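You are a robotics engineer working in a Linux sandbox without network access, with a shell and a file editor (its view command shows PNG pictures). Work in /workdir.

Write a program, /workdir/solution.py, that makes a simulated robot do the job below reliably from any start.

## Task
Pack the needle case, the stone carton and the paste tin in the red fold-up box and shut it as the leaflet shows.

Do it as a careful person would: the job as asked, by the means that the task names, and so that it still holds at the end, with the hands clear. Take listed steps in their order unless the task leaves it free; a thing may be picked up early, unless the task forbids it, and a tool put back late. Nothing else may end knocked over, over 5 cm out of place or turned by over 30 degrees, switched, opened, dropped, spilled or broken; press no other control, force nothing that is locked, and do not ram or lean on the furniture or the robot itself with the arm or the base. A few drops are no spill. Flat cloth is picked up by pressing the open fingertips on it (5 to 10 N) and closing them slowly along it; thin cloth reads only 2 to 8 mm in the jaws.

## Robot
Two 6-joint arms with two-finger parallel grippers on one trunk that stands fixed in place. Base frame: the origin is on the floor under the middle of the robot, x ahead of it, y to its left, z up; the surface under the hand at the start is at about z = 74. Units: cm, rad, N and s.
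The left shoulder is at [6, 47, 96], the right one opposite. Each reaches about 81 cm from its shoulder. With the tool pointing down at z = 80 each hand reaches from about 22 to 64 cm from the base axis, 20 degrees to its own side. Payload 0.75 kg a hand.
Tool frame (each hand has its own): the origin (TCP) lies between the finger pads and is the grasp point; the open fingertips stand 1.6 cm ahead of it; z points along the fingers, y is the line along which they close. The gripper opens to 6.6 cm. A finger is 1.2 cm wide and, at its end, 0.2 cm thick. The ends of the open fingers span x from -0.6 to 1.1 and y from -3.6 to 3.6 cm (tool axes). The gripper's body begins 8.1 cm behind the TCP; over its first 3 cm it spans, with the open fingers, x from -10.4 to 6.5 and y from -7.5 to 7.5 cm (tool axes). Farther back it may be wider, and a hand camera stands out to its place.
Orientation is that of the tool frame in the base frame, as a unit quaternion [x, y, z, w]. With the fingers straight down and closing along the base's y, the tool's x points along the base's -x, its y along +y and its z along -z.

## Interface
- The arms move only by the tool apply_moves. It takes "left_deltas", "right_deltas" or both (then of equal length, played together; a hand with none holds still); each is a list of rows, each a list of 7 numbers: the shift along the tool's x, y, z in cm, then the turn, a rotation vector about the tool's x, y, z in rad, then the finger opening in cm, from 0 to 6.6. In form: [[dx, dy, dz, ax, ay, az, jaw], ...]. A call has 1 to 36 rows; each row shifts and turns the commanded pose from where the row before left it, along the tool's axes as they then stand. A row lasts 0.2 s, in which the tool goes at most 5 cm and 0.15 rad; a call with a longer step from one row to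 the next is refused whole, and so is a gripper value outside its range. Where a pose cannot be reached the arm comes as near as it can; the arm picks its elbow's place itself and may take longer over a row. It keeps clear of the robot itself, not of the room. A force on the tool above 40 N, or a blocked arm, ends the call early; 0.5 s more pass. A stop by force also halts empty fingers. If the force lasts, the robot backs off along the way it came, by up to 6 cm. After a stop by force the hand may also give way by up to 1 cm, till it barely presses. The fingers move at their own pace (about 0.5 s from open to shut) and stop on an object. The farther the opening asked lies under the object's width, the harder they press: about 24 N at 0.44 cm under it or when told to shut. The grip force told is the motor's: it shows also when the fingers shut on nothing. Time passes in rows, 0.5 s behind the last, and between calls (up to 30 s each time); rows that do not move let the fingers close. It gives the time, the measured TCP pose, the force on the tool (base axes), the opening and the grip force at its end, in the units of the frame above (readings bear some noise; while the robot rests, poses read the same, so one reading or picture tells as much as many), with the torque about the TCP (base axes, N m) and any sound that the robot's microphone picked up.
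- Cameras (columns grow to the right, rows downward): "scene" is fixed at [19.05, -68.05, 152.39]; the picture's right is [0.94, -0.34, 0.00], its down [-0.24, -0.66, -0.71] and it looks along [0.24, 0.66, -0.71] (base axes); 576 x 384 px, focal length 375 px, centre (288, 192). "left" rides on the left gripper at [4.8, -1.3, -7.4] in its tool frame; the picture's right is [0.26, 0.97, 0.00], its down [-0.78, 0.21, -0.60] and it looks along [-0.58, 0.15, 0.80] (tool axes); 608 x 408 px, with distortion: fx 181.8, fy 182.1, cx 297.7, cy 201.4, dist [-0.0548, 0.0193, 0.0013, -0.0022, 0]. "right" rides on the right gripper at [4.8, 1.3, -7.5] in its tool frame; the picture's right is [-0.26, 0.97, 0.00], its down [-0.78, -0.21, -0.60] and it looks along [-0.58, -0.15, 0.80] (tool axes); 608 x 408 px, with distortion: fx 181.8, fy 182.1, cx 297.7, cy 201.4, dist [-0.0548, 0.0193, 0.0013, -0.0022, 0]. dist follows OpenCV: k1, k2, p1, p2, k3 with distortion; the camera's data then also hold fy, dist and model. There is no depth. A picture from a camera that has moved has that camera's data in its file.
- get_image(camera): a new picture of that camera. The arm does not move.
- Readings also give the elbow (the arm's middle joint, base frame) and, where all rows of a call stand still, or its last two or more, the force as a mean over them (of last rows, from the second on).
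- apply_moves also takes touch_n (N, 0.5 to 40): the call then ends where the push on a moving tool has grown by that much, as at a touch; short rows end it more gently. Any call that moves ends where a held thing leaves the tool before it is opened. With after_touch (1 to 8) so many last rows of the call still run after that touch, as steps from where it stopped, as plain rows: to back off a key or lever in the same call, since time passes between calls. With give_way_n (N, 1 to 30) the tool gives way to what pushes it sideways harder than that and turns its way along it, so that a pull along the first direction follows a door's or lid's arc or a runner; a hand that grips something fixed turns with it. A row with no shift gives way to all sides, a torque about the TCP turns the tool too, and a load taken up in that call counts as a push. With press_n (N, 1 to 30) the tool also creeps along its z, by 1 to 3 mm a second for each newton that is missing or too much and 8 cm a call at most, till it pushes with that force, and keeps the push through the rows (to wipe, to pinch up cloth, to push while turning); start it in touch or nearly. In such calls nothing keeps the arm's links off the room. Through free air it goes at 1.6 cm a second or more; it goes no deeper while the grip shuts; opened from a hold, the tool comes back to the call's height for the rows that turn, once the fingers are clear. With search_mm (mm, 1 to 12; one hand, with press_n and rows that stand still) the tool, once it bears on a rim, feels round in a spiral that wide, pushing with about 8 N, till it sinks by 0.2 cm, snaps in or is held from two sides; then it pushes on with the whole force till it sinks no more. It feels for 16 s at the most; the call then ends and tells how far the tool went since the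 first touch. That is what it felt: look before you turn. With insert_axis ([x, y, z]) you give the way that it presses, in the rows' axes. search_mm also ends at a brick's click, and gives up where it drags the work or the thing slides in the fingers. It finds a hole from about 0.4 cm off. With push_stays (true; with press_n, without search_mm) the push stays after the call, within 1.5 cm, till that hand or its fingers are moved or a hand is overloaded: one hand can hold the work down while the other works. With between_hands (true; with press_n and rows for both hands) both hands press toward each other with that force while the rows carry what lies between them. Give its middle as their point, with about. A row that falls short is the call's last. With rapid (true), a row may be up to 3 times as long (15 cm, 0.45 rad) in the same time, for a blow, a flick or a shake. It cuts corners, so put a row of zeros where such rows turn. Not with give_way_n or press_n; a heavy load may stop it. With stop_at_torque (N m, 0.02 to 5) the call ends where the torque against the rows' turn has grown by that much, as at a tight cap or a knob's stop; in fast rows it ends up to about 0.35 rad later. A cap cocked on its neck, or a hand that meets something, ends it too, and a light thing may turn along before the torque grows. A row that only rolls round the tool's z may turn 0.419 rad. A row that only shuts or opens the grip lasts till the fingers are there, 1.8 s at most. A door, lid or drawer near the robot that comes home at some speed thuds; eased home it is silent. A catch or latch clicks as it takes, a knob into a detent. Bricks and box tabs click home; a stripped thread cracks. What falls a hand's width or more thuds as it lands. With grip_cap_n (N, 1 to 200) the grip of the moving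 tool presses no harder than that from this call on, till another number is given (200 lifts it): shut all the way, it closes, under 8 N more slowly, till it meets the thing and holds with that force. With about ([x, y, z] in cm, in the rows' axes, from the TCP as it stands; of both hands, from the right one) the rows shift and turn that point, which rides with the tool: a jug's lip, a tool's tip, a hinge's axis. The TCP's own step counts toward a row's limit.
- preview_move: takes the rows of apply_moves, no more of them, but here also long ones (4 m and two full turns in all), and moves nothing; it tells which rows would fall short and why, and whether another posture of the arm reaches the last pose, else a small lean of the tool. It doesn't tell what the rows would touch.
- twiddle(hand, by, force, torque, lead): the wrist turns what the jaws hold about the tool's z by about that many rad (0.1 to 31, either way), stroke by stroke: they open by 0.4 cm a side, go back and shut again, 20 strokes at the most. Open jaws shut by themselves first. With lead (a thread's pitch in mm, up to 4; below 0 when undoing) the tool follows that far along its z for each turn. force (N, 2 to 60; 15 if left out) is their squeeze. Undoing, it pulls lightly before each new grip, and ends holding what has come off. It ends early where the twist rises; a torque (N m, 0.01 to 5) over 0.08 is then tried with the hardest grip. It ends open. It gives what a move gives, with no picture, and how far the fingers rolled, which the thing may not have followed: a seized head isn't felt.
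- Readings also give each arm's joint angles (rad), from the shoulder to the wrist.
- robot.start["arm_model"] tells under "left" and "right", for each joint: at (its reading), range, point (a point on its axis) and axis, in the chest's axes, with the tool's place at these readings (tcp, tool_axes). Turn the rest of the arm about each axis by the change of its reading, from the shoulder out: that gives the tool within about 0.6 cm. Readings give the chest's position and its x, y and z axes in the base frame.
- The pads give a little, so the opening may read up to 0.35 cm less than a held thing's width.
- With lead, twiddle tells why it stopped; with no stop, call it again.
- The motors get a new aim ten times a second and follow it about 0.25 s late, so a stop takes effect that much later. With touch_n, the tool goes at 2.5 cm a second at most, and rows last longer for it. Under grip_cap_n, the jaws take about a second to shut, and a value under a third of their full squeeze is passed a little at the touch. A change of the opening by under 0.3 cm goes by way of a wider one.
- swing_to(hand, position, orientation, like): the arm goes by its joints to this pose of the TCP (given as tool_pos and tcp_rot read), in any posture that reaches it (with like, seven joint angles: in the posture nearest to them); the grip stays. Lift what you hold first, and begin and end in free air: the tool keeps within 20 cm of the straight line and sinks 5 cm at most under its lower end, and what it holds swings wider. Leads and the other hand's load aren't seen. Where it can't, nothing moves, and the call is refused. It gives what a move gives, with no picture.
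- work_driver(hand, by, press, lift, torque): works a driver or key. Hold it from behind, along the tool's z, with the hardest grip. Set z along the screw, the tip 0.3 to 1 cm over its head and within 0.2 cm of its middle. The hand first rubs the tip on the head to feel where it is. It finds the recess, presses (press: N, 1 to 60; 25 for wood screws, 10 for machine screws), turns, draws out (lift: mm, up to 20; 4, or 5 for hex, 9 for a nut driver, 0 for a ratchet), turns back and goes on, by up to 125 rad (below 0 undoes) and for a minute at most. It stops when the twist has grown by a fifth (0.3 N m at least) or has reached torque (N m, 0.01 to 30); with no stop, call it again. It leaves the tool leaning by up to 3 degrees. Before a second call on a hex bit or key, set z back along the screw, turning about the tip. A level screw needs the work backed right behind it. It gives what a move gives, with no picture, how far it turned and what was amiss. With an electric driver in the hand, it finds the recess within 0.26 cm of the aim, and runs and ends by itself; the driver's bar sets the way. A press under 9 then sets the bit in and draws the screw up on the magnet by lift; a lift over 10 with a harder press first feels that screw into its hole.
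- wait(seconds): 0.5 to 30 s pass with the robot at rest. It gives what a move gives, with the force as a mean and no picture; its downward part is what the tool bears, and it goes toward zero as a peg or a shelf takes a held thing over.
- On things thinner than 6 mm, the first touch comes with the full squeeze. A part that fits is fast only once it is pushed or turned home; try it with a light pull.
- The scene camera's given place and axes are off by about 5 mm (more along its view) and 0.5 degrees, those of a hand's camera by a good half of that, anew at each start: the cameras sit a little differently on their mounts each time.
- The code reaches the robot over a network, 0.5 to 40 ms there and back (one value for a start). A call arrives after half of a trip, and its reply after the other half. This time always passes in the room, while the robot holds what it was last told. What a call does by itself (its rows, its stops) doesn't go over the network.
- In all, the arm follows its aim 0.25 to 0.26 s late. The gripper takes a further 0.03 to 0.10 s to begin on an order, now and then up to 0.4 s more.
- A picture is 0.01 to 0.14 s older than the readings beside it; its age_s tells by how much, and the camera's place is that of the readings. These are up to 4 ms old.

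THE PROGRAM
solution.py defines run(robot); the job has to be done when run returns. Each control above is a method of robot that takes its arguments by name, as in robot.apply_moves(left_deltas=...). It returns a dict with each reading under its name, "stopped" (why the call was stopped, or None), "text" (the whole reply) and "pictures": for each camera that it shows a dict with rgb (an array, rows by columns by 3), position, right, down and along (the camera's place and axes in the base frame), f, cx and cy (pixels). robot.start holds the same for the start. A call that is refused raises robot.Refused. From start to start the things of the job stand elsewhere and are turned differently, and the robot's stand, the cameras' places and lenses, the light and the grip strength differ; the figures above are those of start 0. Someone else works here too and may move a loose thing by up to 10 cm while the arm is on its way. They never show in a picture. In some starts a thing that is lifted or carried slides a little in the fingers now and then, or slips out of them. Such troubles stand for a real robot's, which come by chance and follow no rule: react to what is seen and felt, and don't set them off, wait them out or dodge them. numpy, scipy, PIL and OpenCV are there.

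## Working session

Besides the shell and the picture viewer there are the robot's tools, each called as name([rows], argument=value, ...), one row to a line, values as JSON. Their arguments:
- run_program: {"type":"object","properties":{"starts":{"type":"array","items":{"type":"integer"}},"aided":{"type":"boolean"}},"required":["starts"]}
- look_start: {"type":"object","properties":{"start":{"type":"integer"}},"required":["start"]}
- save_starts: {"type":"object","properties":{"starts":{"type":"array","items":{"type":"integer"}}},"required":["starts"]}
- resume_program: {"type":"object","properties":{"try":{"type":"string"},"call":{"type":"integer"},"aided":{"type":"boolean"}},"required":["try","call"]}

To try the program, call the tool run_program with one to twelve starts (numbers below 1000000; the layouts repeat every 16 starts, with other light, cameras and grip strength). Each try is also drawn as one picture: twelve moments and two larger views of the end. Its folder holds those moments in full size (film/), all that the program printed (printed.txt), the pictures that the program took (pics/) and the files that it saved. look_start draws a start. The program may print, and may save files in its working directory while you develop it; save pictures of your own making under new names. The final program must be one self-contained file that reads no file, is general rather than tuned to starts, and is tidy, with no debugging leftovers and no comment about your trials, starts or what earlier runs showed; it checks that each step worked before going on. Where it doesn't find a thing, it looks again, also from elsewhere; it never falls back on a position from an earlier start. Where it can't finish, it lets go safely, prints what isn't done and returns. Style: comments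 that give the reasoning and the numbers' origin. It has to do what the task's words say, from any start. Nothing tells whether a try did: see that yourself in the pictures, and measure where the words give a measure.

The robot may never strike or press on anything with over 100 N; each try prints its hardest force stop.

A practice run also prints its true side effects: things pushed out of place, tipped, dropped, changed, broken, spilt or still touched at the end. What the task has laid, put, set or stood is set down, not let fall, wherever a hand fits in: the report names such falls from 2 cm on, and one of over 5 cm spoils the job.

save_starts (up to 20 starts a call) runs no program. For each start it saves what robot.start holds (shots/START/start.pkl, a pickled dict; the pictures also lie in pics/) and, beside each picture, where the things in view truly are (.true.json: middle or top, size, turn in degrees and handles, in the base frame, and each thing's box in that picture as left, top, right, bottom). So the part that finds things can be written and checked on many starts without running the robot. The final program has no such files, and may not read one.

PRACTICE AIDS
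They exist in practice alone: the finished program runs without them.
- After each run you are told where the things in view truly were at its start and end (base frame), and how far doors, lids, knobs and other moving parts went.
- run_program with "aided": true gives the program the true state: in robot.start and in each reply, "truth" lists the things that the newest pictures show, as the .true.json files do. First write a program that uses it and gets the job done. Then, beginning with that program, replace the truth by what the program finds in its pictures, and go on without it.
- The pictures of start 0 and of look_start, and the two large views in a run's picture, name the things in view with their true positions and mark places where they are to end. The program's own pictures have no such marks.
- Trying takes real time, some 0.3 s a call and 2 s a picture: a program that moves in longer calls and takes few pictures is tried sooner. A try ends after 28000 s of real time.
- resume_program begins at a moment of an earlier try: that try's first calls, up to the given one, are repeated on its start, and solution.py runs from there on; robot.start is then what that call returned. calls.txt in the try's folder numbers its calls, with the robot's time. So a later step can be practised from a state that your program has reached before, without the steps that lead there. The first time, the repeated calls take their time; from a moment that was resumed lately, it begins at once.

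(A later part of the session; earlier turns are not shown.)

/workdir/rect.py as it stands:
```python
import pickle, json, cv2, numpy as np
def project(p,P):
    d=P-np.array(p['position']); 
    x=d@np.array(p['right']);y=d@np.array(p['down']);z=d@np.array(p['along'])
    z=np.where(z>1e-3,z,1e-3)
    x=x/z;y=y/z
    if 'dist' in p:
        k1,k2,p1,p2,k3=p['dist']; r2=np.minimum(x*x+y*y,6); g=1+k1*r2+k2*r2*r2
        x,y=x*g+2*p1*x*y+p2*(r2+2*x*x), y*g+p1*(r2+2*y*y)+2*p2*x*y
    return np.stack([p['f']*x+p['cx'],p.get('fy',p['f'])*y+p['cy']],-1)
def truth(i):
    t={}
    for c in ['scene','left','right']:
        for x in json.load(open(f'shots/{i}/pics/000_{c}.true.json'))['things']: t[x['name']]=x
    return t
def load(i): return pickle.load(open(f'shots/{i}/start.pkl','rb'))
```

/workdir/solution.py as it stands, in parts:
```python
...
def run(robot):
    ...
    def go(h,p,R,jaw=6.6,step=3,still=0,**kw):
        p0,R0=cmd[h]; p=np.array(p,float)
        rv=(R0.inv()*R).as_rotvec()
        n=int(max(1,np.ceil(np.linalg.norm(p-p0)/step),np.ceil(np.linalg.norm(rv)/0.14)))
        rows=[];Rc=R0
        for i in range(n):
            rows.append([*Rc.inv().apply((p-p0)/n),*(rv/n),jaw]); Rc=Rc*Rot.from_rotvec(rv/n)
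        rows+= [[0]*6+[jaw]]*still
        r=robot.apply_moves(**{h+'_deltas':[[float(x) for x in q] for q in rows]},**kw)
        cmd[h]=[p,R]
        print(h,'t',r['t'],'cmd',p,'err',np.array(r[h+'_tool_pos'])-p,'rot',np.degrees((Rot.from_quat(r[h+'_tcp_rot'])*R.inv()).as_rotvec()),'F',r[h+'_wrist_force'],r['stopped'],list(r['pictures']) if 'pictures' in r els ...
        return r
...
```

View /workdir/v/a.png

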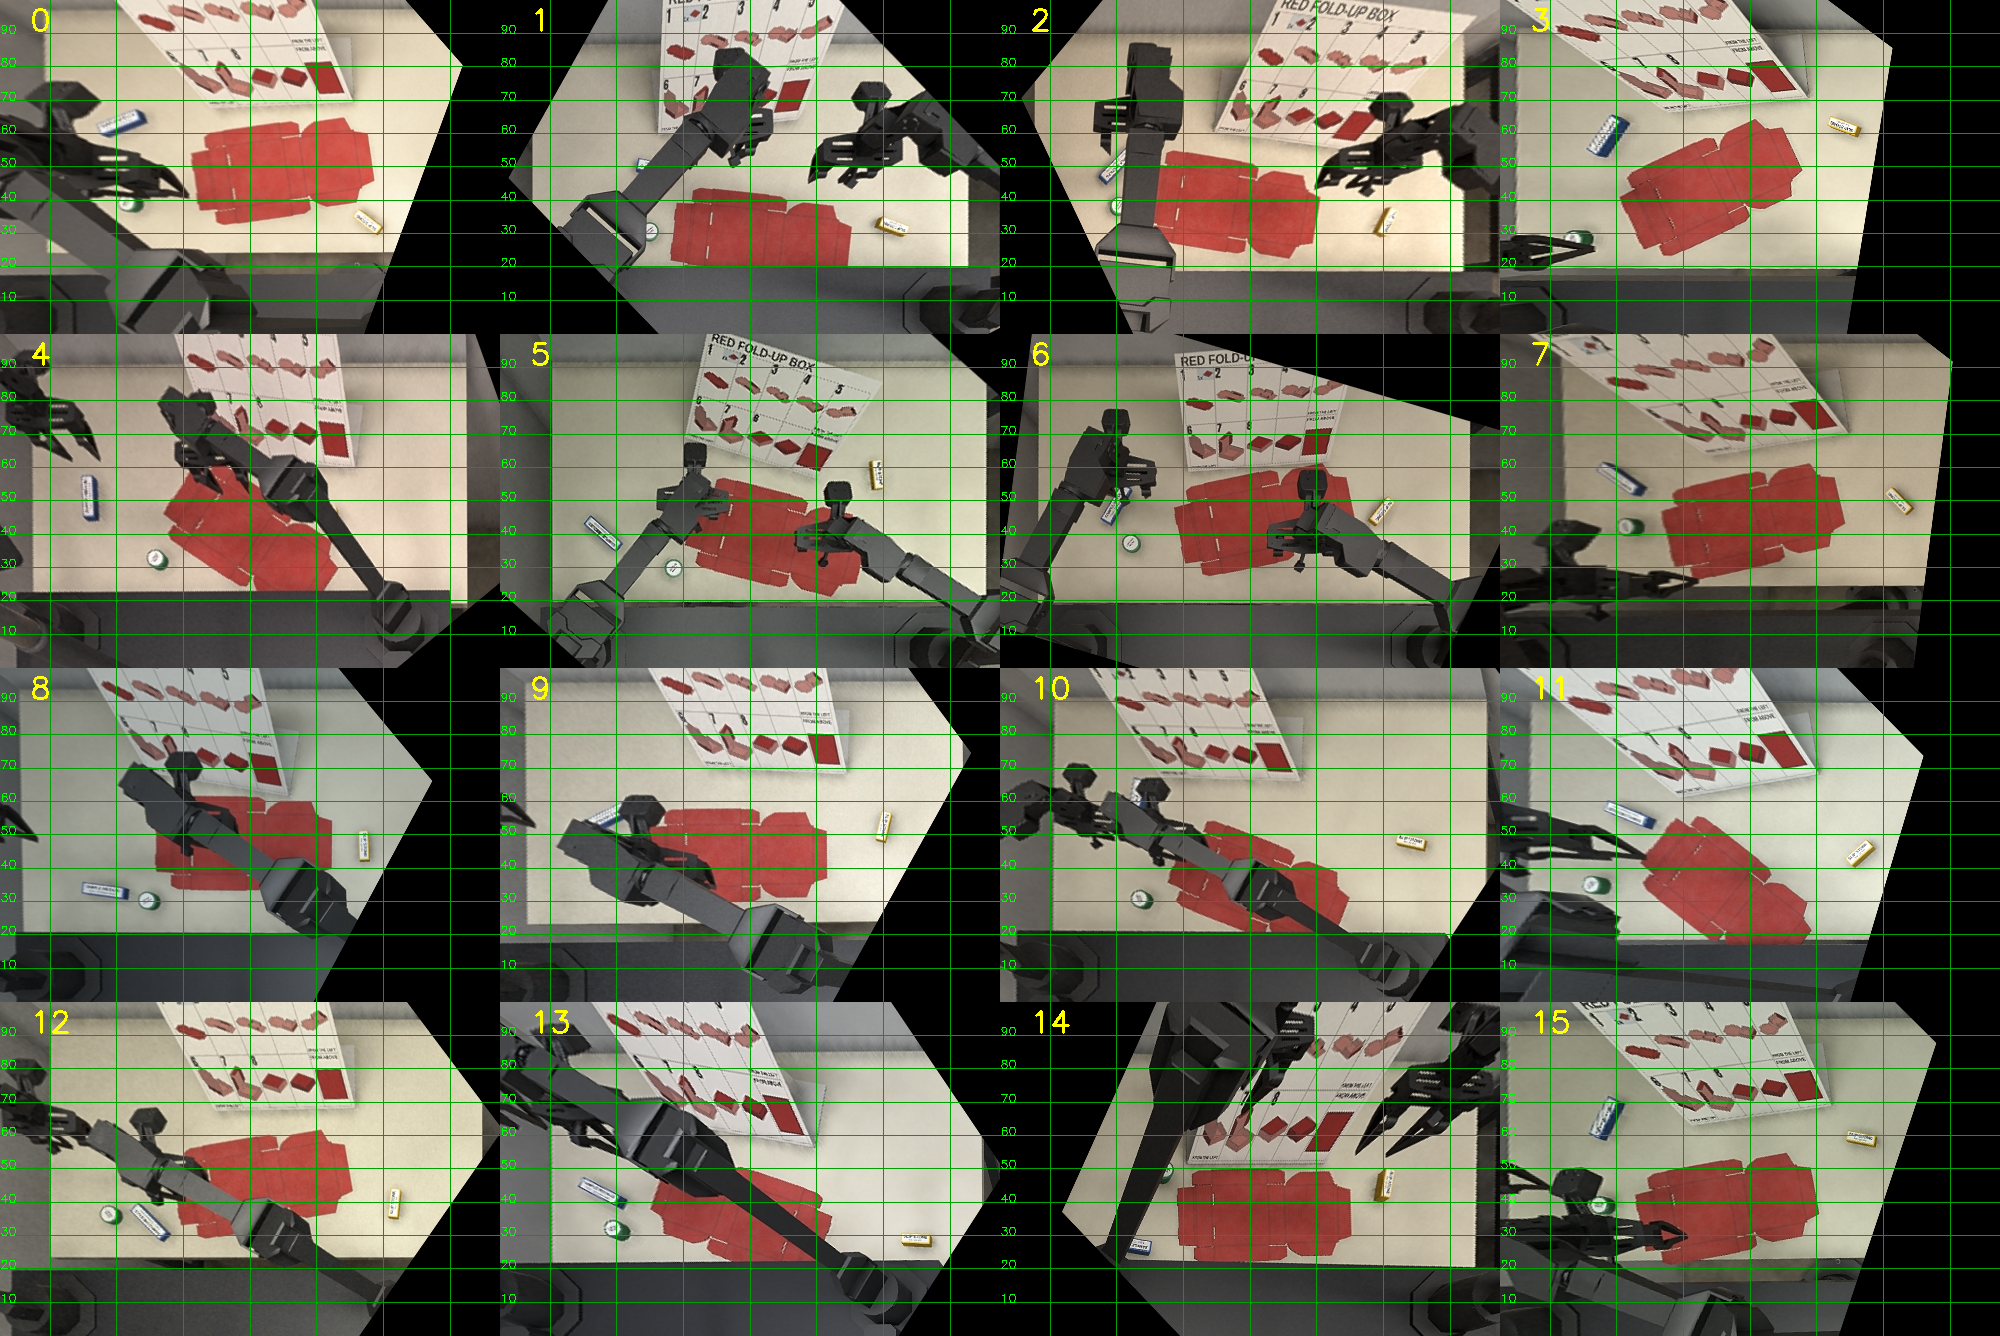

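```bash
cd /workdir; python3 - <<'E'
from rect import *
S=0.04
U,V=np.meshgrid(np.arange(-16,16,S),np.arange(-21,36,S),indexing='ij')  # rows: box x, cols: box y
def rec(i,c):
    s=load(i);p=s['pictures'][c]; b=truth(i)['red fold-up box'];a=np.radians(b['yaw'])
    X=b['centre'][0]+np.cos(a)*U-np.sin(a)*V;Y=b['centre'][1]+np.sin(a)*U+np.cos(a)*V
    uv=project(p,np.stack([X,Y,74.2+0*X],-1)).astype(np.float32)-0.5
    return cv2.remap(p['rgb'][:,:,::-1],uv[...,0],uv[...,1],cv2.INTER_CUBIC).astype(np.float32)
def red(im): return np.clip((im[...,2]-im[...,1])/(im[...,2]+10)*2,0,1)
ref=None;ims=[];Ws=[]
for i in [3,0,7,15,2,14,11,9,6]:
    im=rec(i,'scene'); r=cv2.GaussianBlur(red(im),(0,0),3)
    if ref is None: ref=r
    W=np.eye(2,3,dtype=np.float32)
    m=(im.max(2)>75).astype(np.uint8); m=cv2.erode(m,np.ones((15,15)))
    _,W=cv2.findTransformECC(ref,r,W,cv2.MOTION_AFFINE,(3,100,1e-5),m,5)
    Ws.append(W)
    im=cv2.warpAffine(im,W,im.shape[1::-1],flags=cv2.INTER_LINEAR+cv2.WARP_INVERSE_MAP)
    im*=200/np.median(im[300:500,300:700,2]); ims.append(im)
av=np.median(ims,0); W=np.mean(Ws,0)
av=cv2.warpAffine(av,W,av.shape[1::-1])
av=np.clip(av*0.85,0,255).astype(np.uint8)
for y in range(-20,36,2):
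    c=int((y+21)/S); cv2.line(av,(c,0),(c,15),(0,0,0),1); cv2.putText(av,str(y),(c-8,28),0,.4,(0,0,0))
for x in range(-14,16,2):
    c=int((x+16)/S); cv2.line(av,(0,c),(15,c),(0,0,0),1); cv2.putText(av,str(x),(18,c+4),0,.4,(0,0,0))
cv2.imwrite('v/a.png',av)
E
```

```text
(no output)
```

View /workdir/v/a.png

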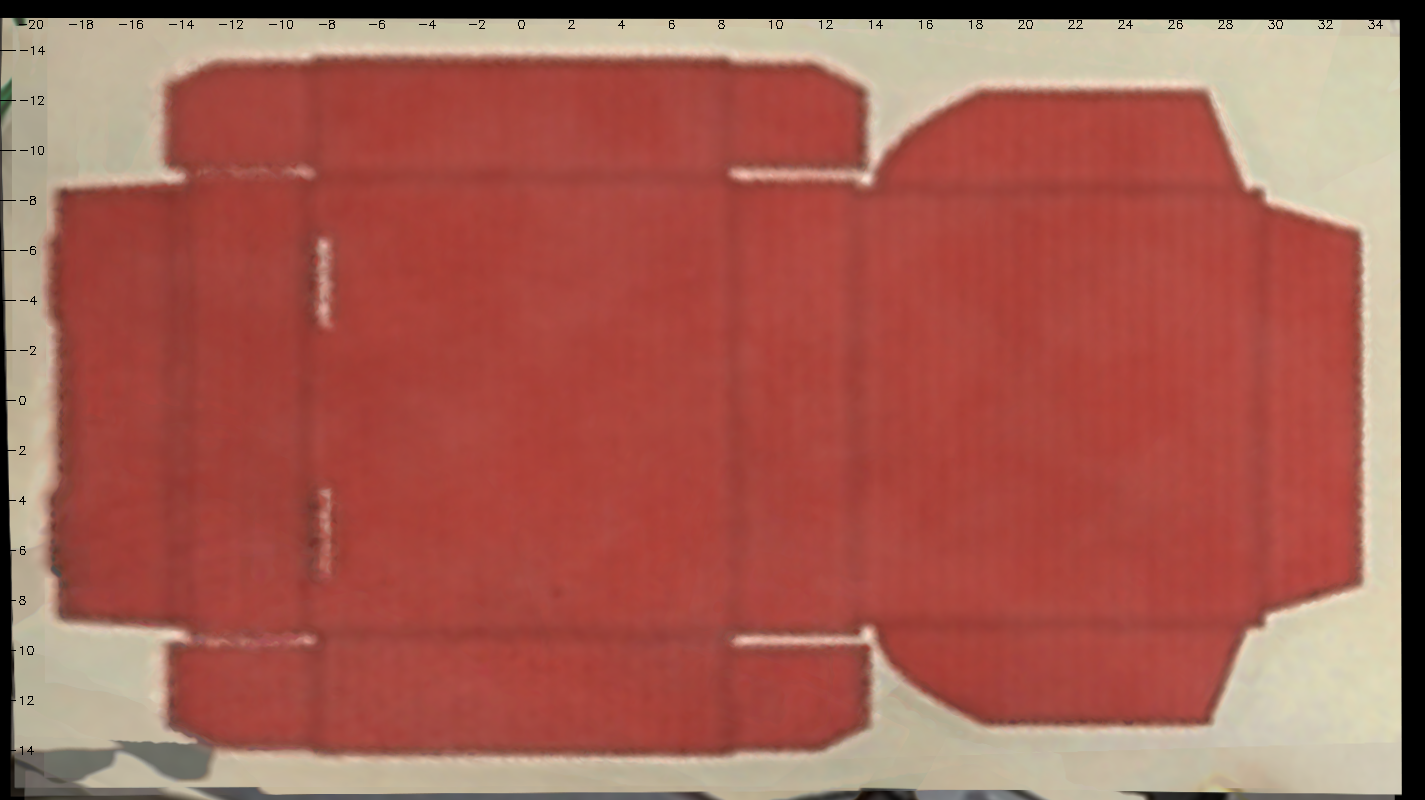

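```bash
mkdir -p /workdir/lib; cd /workdir/lib; cat > kin.py <<'E'
import numpy as np
import cv2
from scipy.spatial.transform import Rotation

TABLE_Z = 74.0
UP = np.array([0.0, 0.0, 1.0])


def vec(*numbers):
    return np.array(numbers, float)


def unit(v):
    v = np.asarray(v, float)
    return v / np.linalg.norm(v)


def turn(rotation_vector):
    return cv2.Rodrigues(np.asarray(rotation_vector, float))[0]


def turn_vector(matrix):
    return Rotation.from_matrix(matrix).as_rotvec()


def about(axis, degrees):
    return turn(unit(axis) * np.radians(degrees))


def pose(rotation=np.eye(3), position=(0, 0, 0)):
    T = np.eye(4)
    T[:3, :3], T[:3, 3] = rotation, position
    return T


def inverse(T):
    return pose(T[:3, :3].T, -T[:3, :3].T @ T[:3, 3])


def carry(T, points):
    return np.asarray(points, float) @ T[:3, :3].T + T[:3, 3]


def hinged(point, axis, degrees):
    R = about(axis, degrees)
    return pose(R, point - R @ point)


def blend(A, B, share):
    R = A[:3, :3] @ turn(share * turn_vector(A[:3, :3].T @ B[:3, :3]))
    return pose(R, A[:3, 3] + share * (B[:3, 3] - A[:3, 3]))


def gap(A, B):
    """Distance (cm) and angle (rad) between two poses."""
    cosine = (np.trace(A[:3, :3].T @ B[:3, :3]) - 1) / 2
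    return np.linalg.norm(A[:3, 3] - B[:3, 3]), np.arccos(np.clip(cosine, -1, 1))


def _rz(a):
    c, s = np.cos(a), np.sin(a)
    return np.array([[c, -s, 0], [s, c, 0], [0, 0, 1.0]])


def _ry(a):
    c, s = np.cos(a), np.sin(a)
    return np.array([[c, 0, s], [0, 1.0, 0], [-s, 0, c]])


class Kinematics:
    UPPER, CRANK, FORE, HAND = 30.594, 0.1974, 30.0, 19.97
    LOW = vec(-3.054, -1.815, 0.035, -3.054, -1.832, -3.054)
    HIGH = vec(3.054, 1.2217, 3.106, 3.054, 2.199, 3.054)

    def __init__(self, side):
        self.side = side            # +1 left, -1 right
        self.shoulder = vec(6.0, 47.0 * side, 96.0)

    def links(self, q):
        s = -self.side
        R1 = _rz(s * q[0])
        elbow = self.shoulder + self.UPPER * (R1 @ _ry(q[1] + self.CRANK))[:, 2]
        R3 = R1 @ _ry(q[1] + q[2])
        wrist = elbow + self.FORE * R3[:, 2]
        R4 = R3 @ _rz(s * q[3])
        R6 = R4 @ _ry(q[4]) @ _rz(s * q[5])
        axes = np.array([s * UP, R1[:, 1], R1[:, 1], s * R3[:, 2], R4[:, 1], s * R6[:, 2]])
        points = np.array([self.shoulder, self.shoulder, elbow, wrist, wrist, wrist])
        return pose(R6, wrist + self.HAND * R6[:, 2]), axes, points

    def forward(self, q):
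        return self.links(q)[0]

    def jacobian(self, q):
        T, axes, points = self.links(q)
        return np.vstack([np.cross(axes, T[:3, 3] - points).T, axes.T])

    def solve(self, T):
        s = -self.side
        w = T[:3, 3] - self.HAND * T[:3, 2] - self.shoulder
        r, d = np.hypot(w[0], w[1]), np.linalg.norm(w)
        if d >= self.UPPER + self.FORE:
            return None
        bend = np.arccos((d * d - self.UPPER ** 2 - self.FORE ** 2) / (2 * self.UPPER * self.FORE))
        lean = np.arctan2(r, w[2]) - np.arctan2(self.FORE * np.sin(bend), self.UPPER + self.FORE * np.cos(bend))
        heading = np.arctan2(w[1], w[0])
        M = (_rz(heading) @ _ry(lean + bend)).T @ T[:3, :3]
        return vec(s * heading, lean - self.CRANK, bend + self.CRANK, s * np.arctan2(M[1, 2], M[0, 2]),
                   np.arccos(np.clip(M[2, 2], -1, 1)), s * np.arctan2(M[2, 1], -M[2, 0]))

    def margin(self, T):
        q = self.solve(T)
        return -1.0 if q is None else float(min((q - self.LOW).min(), (self.HIGH - q).min()))


def tool_axes(along, jaw):
    """Rotation with z along the fingers and y as near to `jaw` as it can be."""
    z = unit(along)
    x = unit(np.cross(jaw, z))
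    return np.column_stack([x, np.cross(z, x), z])
E
cat > ../solution.py <<'E'
import sys, pickle; sys.path.insert(0,'/workdir/lib')
from kin import *
np.set_printoptions(precision=2,suppress=True,linewidth=200)
def rd(r,h): return pose(Rotation.from_quat(r[h+'_tcp_rot']).as_matrix(),r[h+'_tool_pos'])
def run(robot):
    s=robot.start; K={'left':Kinematics(1),'right':Kinematics(-1)}
    cmd={h:rd(s,h) for h in K}; log=[]
    def go(h,T,jaw=6.6,step=3,pic=False,**kw):
        T0=cmd[h]; d,a=gap(T0,T); n=int(max(1,np.ceil(d/step),np.ceil(a/0.14)))
        rows=[];P=T0
        for i in range(n):
            Q=blend(T0,T,(i+1)/n); D=inverse(P)@Q; P=Q
            rows.append([float(x) for x in [*D[:3,3],*turn_vector(D[:3,:3]),jaw]])
        rows+=[[0]*6+[jaw]]*2
        r=robot.apply_moves(**{h+'_deltas':rows},**kw); cmd[h]=T
        if 'reach' in r['text'] or r['stopped']: print([l for l in r['text'].split('\n') if 'reach' in l],r['stopped'])
        log.append(dict(h=h,T=T,jaw=jaw,r={k:v for k,v in r.items() if k!='pictures'},pic=robot.get_image(camera=h)['pictures'][h] if pic else None))
        return r
    b=[t for t in s['truth'] if t['name']=='red fold-up box'][0]; c=np.array(b['centre'])
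    rng=np.random.default_rng(1)
    park={'left':pose(about([0,1,0],180),[35,40,98]),'right':pose(about([0,1,0],180),[35,-40,98])}
    for h in K: go(h,park[h])
    for h in K:
        k=K[h]; n=0
        while n<14:
            p=c+[rng.uniform(-8,5),k.side*rng.uniform(-3,16),rng.uniform(7,13)]
            out=unit((p-k.shoulder)*[1,1,0])
            z=unit(-UP+out*rng.uniform(0,.7)+np.cross(UP,out)*rng.uniform(-.4,.4))
            R=tool_axes(z,np.cross(UP,out))@about(UP,rng.uniform(-70,70))
            T=pose(R,p)
            if min(k.margin(blend(cmd[h],T,u)) for u in np.linspace(0,1,10))<0.06: continue
            n+=1
            go(h,T,pic=True,jaw=6.6 if n<11 else [5,3.3,1.6,0][n-11])
            for j in range(3):
                T2=pose(R,cmd[h][:3,3]+rng.normal(0,.8,3))
                if k.margin(T2)>.03: go(h,T2,pic=(j==2 and n%3==0),jaw=log[-1]['jaw'])
        go(h,park[h])
    pickle.dump(dict(log=log,box=b),open('log.pkl','wb'))
E
```

```text
(no output)
```

run_program(starts=[15], aided=true)

```text
start 15: the program ran to its end; ended at 179 s after 151 calls; force stops 0; side effects: none; picture: runs/003_start15/film.png
truly, at the start (base frame, cm): needle case middle [65.9, 39.5, 74.9], turned 152.0 degrees; red fold-up box inside top [38.4, 12.2, 74.3], turned -170.0 degrees; stone carton middle [59.2, -35.2, 75.0], turned -102.0 degrees; paste tin middle [40.3, 40.8, 75.0], turned -91.0 degrees; red fold-up box middle [38.4, 12.4, 74.1], turned -170.0 degrees; red fold-up box wall top middle [36.0, 26.0, 74.1], turned to -0.0 degrees (shut 90.0, open 0.0); red fold-up box inner wall middle [35.5, 28.7, 74.1], turned to 0.0 degrees (shut 90.0, open 0.0); red fold-up box front wall middle [36.5, 23.3, 74.1], turned to -0.0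 degrees (shut 90.0, open 0.0); red fold-up box right back ear middle [28.9, -0.4, 74.1], turned to 0.0 degrees (shut 90.0, open 0.0); red fold-up box left front ear middle [47.8, 25.5, 74.1], turned to -0.0 degrees (shut 90.0, open 0.0); red fold-up box right lid wing middle [31.8, -11.0, 74.1], turned to 0.0 degrees (shut 90.0, open 0.0); red fold-up box back wall middle [40.3, 1.5, 74.1], turned to -0.0 degrees (shut 90.0, open 0.0); red fold-up box right side middle [27.0, 10.4, 74.1], turned to 0.0 degrees (shut 90.0, open 0.0); red fold-up box lid middle [42.1, -8.9, 74.1], turned to 0.0 degrees (shut 90.0, open 0.0); red fold-up box right front ear middle [25.1, 21.5, 74.1], turned to -0.0 degrees (shut 90.0, open 0.0); red fold-up box left side middle [49.8, 14.4, 74.1], turned to 0.0 degrees (shut 90.0, open 0.0)
truly, at the end (base frame, cm): needle case middle [65.9, 39.5, 74.9], turned 152.0 degrees; red fold-up box inside top [38.4, 12.2, 74.3], turned -170.0 degrees; stone carton middle [59.2, -35.2, 75.0], turned -102.0 degrees; paste tin middle [40.3, 40.8, 75.0], turned -91.0 degrees; red fold-up box middle [38.4, 12.4, 74.1], turned -170.0 degrees; red fold-up box right front ear middle [25.1, 21.5, 74.1], turned to -0.0 degrees (shut 90.0, open 0.0); red fold-up box wall top middle [36.0, 26.0, 74.1], turned to -0.0 degrees (shut 90.0, open 0.0); red fold-up box front wall middle [36.5, 23.3, 74.1], turned to -0.0 degrees (shut 90.0, open 0.0); red fold-up box inner wall middle [35.5, 28.7, 74.1], turned to 0.0 degrees (shut 90.0, open 0.0); red fold-up box right side middle [27.0, 10.4, 74.1], turned to 0.0 degrees (shut 90.0, open 0.0); red fold-up box left front ear middle [47.8, 25.5, 74.1], turned to -0.0 degrees (shut 90.0, open 0.0); red fold-up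 box right back ear middle [28.9, -0.4, 74.1], turned to 0.0 degrees (shut 90.0, open 0.0); red fold-up box left side middle [49.8, 14.4, 74.1], turned to 0.0 degrees (shut 90.0, open 0.0); red fold-up box back wall middle [40.3, 1.5, 74.1], turned to -0.0 degrees (shut 90.0, open 0.0); red fold-up box left back ear middle [51.7, 3.5, 74.1], turned to 0.0 degrees (shut 90.0, open 0.0); red fold-up box lid flap middle [43.8, -18.8, 74.1], turned to 0.0 degrees (shut 90.0, open 0.0)
truly, parts that move: red fold-up box wall top turns from 90 (shut) to 0 (open) degrees: -0 at the start, -0 to -0 on the way, -0 at the end; red fold-up box inner wall turns from 90 (shut) to 0 (open) degrees: 0 at the start, 0 to 0 on the way, 0 at the end; red fold-up box front wall turns from 90 (shut) to 0 (open) degrees: -0 at the start, -0 to -0 on the way, -0 at the end; red fold-up box right back ear turns from 90 (shut) to 0 (open) degrees: 0 at the start, 0 to 0 on the way, 0 at the end; red fold-up box left front ear turns from 90 (shut) to 0 (open) degrees: -0 at the start, -0 to -0 on the way, -0 at the end; red fold-up box right lid wing turns from 90 (shut) to 0 (open) degrees: 0 at the start, 0 to 0 on the way, 0 at the end; red fold-up box back wall turns from 90 (shut) to 0 (open) degrees: -0 at the start, -0 to -0 on the way, -0 at the end; red fold-up box right side turns from 90 (shut) to 0 (open) degrees: 0 at the start, 0 to 0 on the way, 0 at the end
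["left hand out of reach, approached as far as the arm can: row 4 (row 4: the arm can't take that pose from this posture; short by 0.9 cm and 0.105 rad)"] None
["left hand out of reach, approached as far as the arm can: row 1 (row 1: the arm can't take that pose from this posture; short by 0.8 cm and 0.0 rad)"] None
["left hand out of reach, approached as far as the arm can: row 3 (row 3: the arm would meet the robot's body; short by 1.0 cm and 0.017 rad)"] None
```

```bash
cd /workdir; cat > an1.py <<'E'
import sys, pickle; sys.path.insert(0,'/workdir/lib')
from kin import *
np.set_printoptions(precision=2,suppress=True,linewidth=200)
def rd(r,h): return pose(Rotation.from_quat(r[h+'_tcp_rot']).as_matrix(),r[h+'_tool_pos'])
D=pickle.load(open('runs/003_start15/log.pkl','rb'))
K={'left':Kinematics(1),'right':Kinematics(-1)}
prev=None
A=[];B=[]
for i,e in enumerate(D['log']):
    h=e['h'];k=K[h];q=np.delete(e['r'][h+'_joint angles'],2);qc=k.solve(e['T'])
    T=k.forward(q);M=rd(e['r'],h)
    J=k.jacobian(q); F=np.r_[np.array(e['r'][h+'_mean force'])/100,e['r'][h+'_moment']]
    tau=J.T@F
    if (h=='right' and i<85) or 'reach' in e['r']['text']: print(i,h[0],e['T'][:3,3],'fk',M[:3,3]-T[:3,3],'dq',np.degrees(qc-prev),'err',np.degrees(qc-q),'tau',tau, 'REACH' if 'reach' in e['r']['text'] else '')
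    if h=='right': A.append(qc-q);B.append(tau)
    prev=qc
A=np.array(A);B=np.array(B)
for j in range(6):
    p=np.polyfit(A[:,j],B[:,j],1);print(j,p,np.std(B[:,j]-np.polyval(p,A[:,j])),np.degrees(np.percentile(A[:,j],[2,20,50,80,98])))
E
python3 an1.py
```

```text
1 r [ 35. -40.  98.] fk [-0.04  0.   -0.01] dq [0. 0. 0. 0. 0. 0.] err [ 0.28 -1.24  0.42 -0.92 -0.06  0.56] tau [ 0.   -0.18 -2.35  0.02 -1.27  0.01] Traceback (most recent call last):
  File "/workdir/an1.py", line 12, in <module>
    J=k.jacobian(q); F=np.r_[np.array(e['r'][h+'_mean force'])/100,e['r'][h+'_moment']]
                                      ~~~~~~^^^^^^^^^^^^^^^^^
KeyError: 'left_mean force'
```

```bash
cd /workdir; sed -i "s/e\['r'\]\[h+'_mean force'\]/e['r'].get(h+'_mean force',e['r'][h+'_wrist_force'])/; s/'fk',M\[:3,3\]-T\[:3,3\],//; s/(h=='right' and i<85)/(h=='right' and 60<i<80)/" an1.py; python3 an1.py
```

```text
50 l [36.16 13.38 86.53] dq [   2.77   12.22  -50.19  133.18   45.64 -228.91] err [   4.86   13.29  -44.51   71.32   59.02 -141.4 ] tau [-0.38  0.27 -0.21 -0.01  0.1   0.  ] REACH
51 l [36.19 14.08 85.62] dq [-0.68  0.07  1.87  0.18 -1.8  -1.06] err [   4.29   13.36  -42.64   75.39   57.33 -146.87] tau [-0.46  0.4   0.41  0.03  0.37  0.03] REACH
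58 l [35. 40. 98.] dq [-32.38 -31.66   8.71   4.6   31.63  -7.21] err [ -42.12  -20.95  -25.99   60.5    53.45 -156.03] tau [-1.32 -0.87 -5.06 -1.49 -0.32 -0.69] REACH
61 r [42.12  4.87 84.54] dq [ 0.19 -0.8   2.07  0.01 -1.28  0.05] err [ 0.22 -0.51  0.68  0.16 -0.39 -0.04] tau [-0.16 -1.49 -2.28  0.03 -1.4  -0.01] 
62 r [42.16  4.63 85.14] dq [-0.18 -0.84  0.43  0.04  0.42 -0.15] err [ 0.05 -1.35  0.14  0.09  0.04 -0.19] tau [-0.07 -0.96 -2.92  0.03 -2.19 -0.02] 
63 r [36.26 -2.79 86.82] dq [ -0.82 -23.98  43.42  10.65 -27.08 100.76] err [ 0.31 -1.49  0.35 -0.66 -0.34  0.87] tau [-0.4   0.47 -2.1   0.03 -1.21 -0.02] 
64 r [36.6  -2.58 85.7 ] dq [-0.18  1.74 -0.49  0.83 -1.15 -1.06] err [ 0.13  0.25 -0.13 -0.75 -0.4   0.61] tau [ 0.34 -0.12  0.26  0.02  0.33 -0.02] 
65 r [37.22 -3.14 84.79] dq [-1.07  0.87  0.54  1.8  -1.04 -2.73] err [ 0.03  0.71  0.4  -0.72 -0.53  0.57] tau [ 0.11 -1.43 -1.14  0.09 -0.22 -0.02] 
66 r [37.29 -3.28 84.96] dq [-0.19 -0.27  0.11  0.07  0.2  -0.2 ] err [ 0.07  0.44  0.4  -0.77 -0.33  0.65] tau [ 0.14 -1.35 -1.52  0.1  -0.55 -0.02] 
67 r [31.67  1.32 85.  ] dq [ 18.76   5.57 -10.4  -51.77  16.46  -4.72] err [ 0.15  0.68 -0.21 -0.11 -0.2   0.06] tau [-0.66  0.11  2.09  0.21  1.3   0.01] 
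68 r [31.93  1.05 84.96] dq [-0.41 -0.23  0.53 -0.06 -0.44 -0.2 ] err [-0.2   0.45  0.43 -0.18 -0.53 -0.14] tau [ 0.1  -0.68 -0.08  0.05  0.29  0.04] 
69 r [32.13  0.45 85.5 ] dq [-0.48 -1.34  1.26  0.17 -0.15 -0.57] err [-0.05 -0.89  0.37 -0.   -0.39 -0.31] tau [ 0.86 -0.4  -2.12 -0.09 -1.23  0.05] 
70 r [31.75 -0.24 85.56] dq [ 0.12 -1.35  2.32 -0.58 -0.76  0.88] err [ 0.07 -1.73  0.8  -0.24 -0.51  0.4 ] tau [ 0.78  0.4  -2.39 -0.15 -1.59  0.02] 
71 r [40.63 -1.99 85.12] dq [-11.08   4.05  -6.6    7.03  -3.38 -63.38] err [-0.12  0.43 -0.01 -0.09 -0.69 -0.3 ] tau [-0.62  0.31  2.43  0.19  1.61  0.04] 
72 r [40.09 -3.1  84.94] dq [-0.16 -1.91  3.91 -1.02 -1.86  1.21] err [-0.11 -1.48  0.92 -0.19 -0.77  0.22] tau [ 0.67  0.08 -2.04 -0.1  -1.24 -0.02] 
73 r [39.39 -2.3  85.06] dq [ 1.23  0.41 -1.02 -0.23  1.01  1.09] err [ 0.15 -1.06 -0.1  -0.02 -0.16 -0.01] tau [-0.12  1.45  0.7   0.09 -0.07 -0.01] 
74 r [40.01 -2.2  85.27] dq [-0.57  0.5  -1.38  0.75  0.57 -1.33] err [-0.26 -0.45 -0.51  0.21 -0.16 -0.37] tau [-0.24  1.34  1.93  0.17  0.75 -0.01] 
75 r [37.55  4.81 84.09] dq [ -1.02  13.4  -26.12  30.46  17.76 102.04] err [-0.07  0.23  0.3  -0.22 -0.85  0.2 ] tau [ 0.38  0.47  2.27 -0.05  1.85 -0.05] 
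76 r [38.24  4.42 83.53] dq [-0.82  0.54  0.09  0.31 -0.56 -0.99] err [-0.09  0.48  0.5  -0.25 -0.62 -0.1 ] tau [ 0.07 -1.06 -0.16 -0.01  0.39 -0.02] 
77 r [38.35  4.19 84.68] dq [-0.23 -1.16 -0.08  0.01  1.25 -0.14] err [ 0.02 -0.67  0.42 -0.24 -0.22 -0.01] tau [ 0.34  0.09 -0.33  0.04 -0.41 -0.04] 
78 r [38.35  4.45 85.45] dq [ 0.15  0.02 -1.55 -0.12  1.51  0.31] err [ 0.17 -0.65 -0.05 -0.37 -0.31  0.18] tau [-0.07  1.85  2.73 -0.09  1.55  0.01] 
79 r [31.29 13.88 82.73] dq [   6.59   13.85  -19.58   11.84    2.08 -105.72] err [ 0.11  0.31  0.25  0.3  -0.47 -0.34] tau [ 0.81  1.59  3.26 -0.05  2.83  0.02] 
0 [-36.13   0.33] 0.509013506528063 [-0.2  -0.03  0.09  0.23  0.37]
1 [8.68 0.52] 1.0761563397832203 [-2.49 -1.76 -0.64  0.44  0.77]
2 [-172.2     1.08] 1.6951229175099654 [-0.85 -0.18  0.36  0.81  1.21]
3 [2.72 0.01] 0.11374220264426926 [-0.9  -0.45 -0.22  0.11  0.21]
4 [147.33   1.01] 1.6684164325944677 [-0.85 -0.64 -0.37 -0.14  0.17]
5 [0.08 0.  ] 0.02413283879547488 [-0.34 -0.13  0.2   0.59  0.87]
```

```bash
cd /workdir/lib; cat > vis.py <<'E'
from kin import *


class Picture:
    """One camera picture with its lens; `place` is the camera's pose in the base frame."""

    def __init__(self, data):
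        self.rgb = np.asarray(data["rgb"])
        axes = np.column_stack([data["right"], data["down"], data["along"]])
        u, _, vt = np.linalg.svd(axes)
        self.place = pose(u @ vt, data["position"])
        self.focal = vec(data["f"], data.get("fy", data["f"]))
        self.centre = vec(data["cx"], data["cy"]) - 0.5
        self.dist = np.asarray(data.get("dist", np.zeros(5)), float)
        self.size = vec(self.rgb.shape[1], self.rgb.shape[0])

    def pixels(self, points):
        """Pixels of points that are given in the camera's frame."""
        z = np.maximum(points[..., 2], 1e-3)
        x, y = points[..., 0] / z, points[..., 1] / z
        k1, k2, p1, p2, _ = self.dist
        r2 = np.minimum(x * x + y * y, 6.0)
        g = 1 + k1 * r2 + k2 * r2 * r2
        u = x * g + 2 * p1 * x * y + p2 * (r2 + 2 * x * x)
        v = y * g + p1 * (r2 + 2 * y * y) + 2 * p2 * x * y
        return np.stack([u, v], -1) * self.focal + self.centre

    def project(self, points, place=None):
        return self.pixels(carry(inverse(self.place if place is None else place), points))

    def rays(self, pixels):
        """Directions in the camera's frame."""
        pixels = np.asarray(pixels, float).reshape(-1, 2)
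        rays = np.column_stack([(pixels - self.centre) / self.focal, np.ones(len(pixels))])
        for _ in range(12):
            rays[:, :2] += (pixels - self.pixels(rays)) / self.focal
        return rays

    def on_level(self, pixels, z, place=None):
        place = self.place if place is None else place
        rays = self.rays(pixels) @ place[:3, :3].T
        return place[:3, 3] + rays * ((z - place[2, 3]) / rays[:, 2])[:, None]


# The blank in its own frame: x across, y from the front wall to the lid, z up from the table.
CARD = 0.3
SIDE_X, WALL_Y, EAR_Y, WALL = 9.14, 8.66, 8.31, 4.8
TOP_Y, INNER_Y, LID_Y, FLAP_Y, WING_X = -13.45, -14.15, 13.47, 29.75, 8.68


def _both_halves(half):
    return half + [(-x, y) for x, y in reversed(half)]


def _panels():
    panels = {
        "base": (None, (0, 0), (1, 0), _both_halves([(SIDE_X, -WALL_Y), (SIDE_X, WALL_Y)])),
        "front": ("base", (0, -WALL_Y), (-1, 0), _both_halves([(9.15, TOP_Y), (9.15, -WALL_Y)])),
        "top": ("front", (0, TOP_Y), (-1, 0), _both_halves([(9.0, INNER_Y), (9.0, TOP_Y)])),
        "inner": ("top", (0, INNER_Y), (-1, 0), _both_halves(
            [(3.3, -18.8), (3.5, -19.1), (6.7, -19.1), (6.9, -18.8), (8.6, -18.8), (8.8, INNER_Y)])),
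        "back": ("base", (0, WALL_Y), (1, 0), _both_halves([(9.1, WALL_Y), (9.1, LID_Y)])),
        "lid": ("back", (0, LID_Y), (1, 0), _both_halves([(WING_X, LID_Y), (WING_X, FLAP_Y)])),
        "flap": ("lid", (0, FLAP_Y), (1, 0), _both_halves([(8.2, FLAP_Y), (7.05, 33.6)])),
    }
    for s, sign in ((1, "+"), (-1, "-")):
        def half(points):
            return [(s * x, y) for x, y in points][::s]
        panels["side" + sign] = ("base", (s * SIDE_X, 0), (0, -s), half(
            [(SIDE_X, -EAR_Y), (13.97, -EAR_Y), (13.97, EAR_Y), (SIDE_X, EAR_Y)]))
        panels["front ear" + sign] = ("side" + sign, (0, -EAR_Y), (-1, 0), half(
            [(9.45, -14.2), (12.8, -14.2), (13.8, -12.3), (13.8, -EAR_Y), (9.45, -EAR_Y)]))
        panels["back ear" + sign] = ("side" + sign, (0, EAR_Y), (1, 0), half(
            [(9.45, EAR_Y), (13.8, EAR_Y), (13.8, 11.9), (12.7, 13.8), (9.45, 13.8)]))
        panels["wing" + sign] = ("lid", (s * WING_X, 0), (0, -s), half(
            [(WING_X, 14.0), (9.9, 14.6), (11.2, 16.0), (12.75, 18.5), (12.75, 27.5), (WING_X, 28.9)]))
    return {name: (parent, vec(*point, CARD / 2), vec(*axis, 0), np.array(outline, float))
            for name, (parent, point, axis, outline) in panels.items()}


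PANELS = _panels()
HINGES = [name for name in PANELS if name != "base"]


def panel_poses(angles):
    """Where each panel's flat coordinates lie in the box's frame."""
    poses = {"base": np.eye(4)}
    for name in HINGES:
        parent, point, axis, _ = PANELS[name]
        poses[name] = poses[parent] @ hinged(point, axis, angles.get(name, 0.0))
    return poses


def lying(x, y, yaw):
    return pose(about(UP, yaw), (x, y, TABLE_Z))
E
cat > ../an2.py <<'E'
import sys, pickle; sys.path.insert(0,'/workdir/lib')
from vis import *
D=pickle.load(open('runs/003_start15/log.pkl','rb'))
b=D['box'];B=lying(*b['centre'][:2],b['yaw'])
ims=[]
for e in [e for e in D['log'] if e['pic'] is not None][::4][:9]:
    p=Picture(e['pic']); im=p.rgb[:,:,::-1].copy()
    for n,(par,pt,ax,o) in PANELS.items():
        o=np.vstack([np.linspace(a,c,8) for a,c in zip(o,np.roll(o,-1,0))])
        P=carry(inverse(p.place)@B,np.c_[o,np.full(len(o),.3)])
        uv=p.pixels(P)
        for i in range(len(uv)-1):
            if min(P[i,2],P[i+1,2])>1: cv2.line(im,tuple(uv[i].astype(int)),tuple(uv[i+1].astype(int)),(0,255,0),1)
    ims.append(im)
cv2.imwrite('v/a.png',np.vstack([np.hstack(ims[i:i+3]) for i in (0,3,6)]))
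E
cd ..; python3 an2.py
```

```text
(no output)
```

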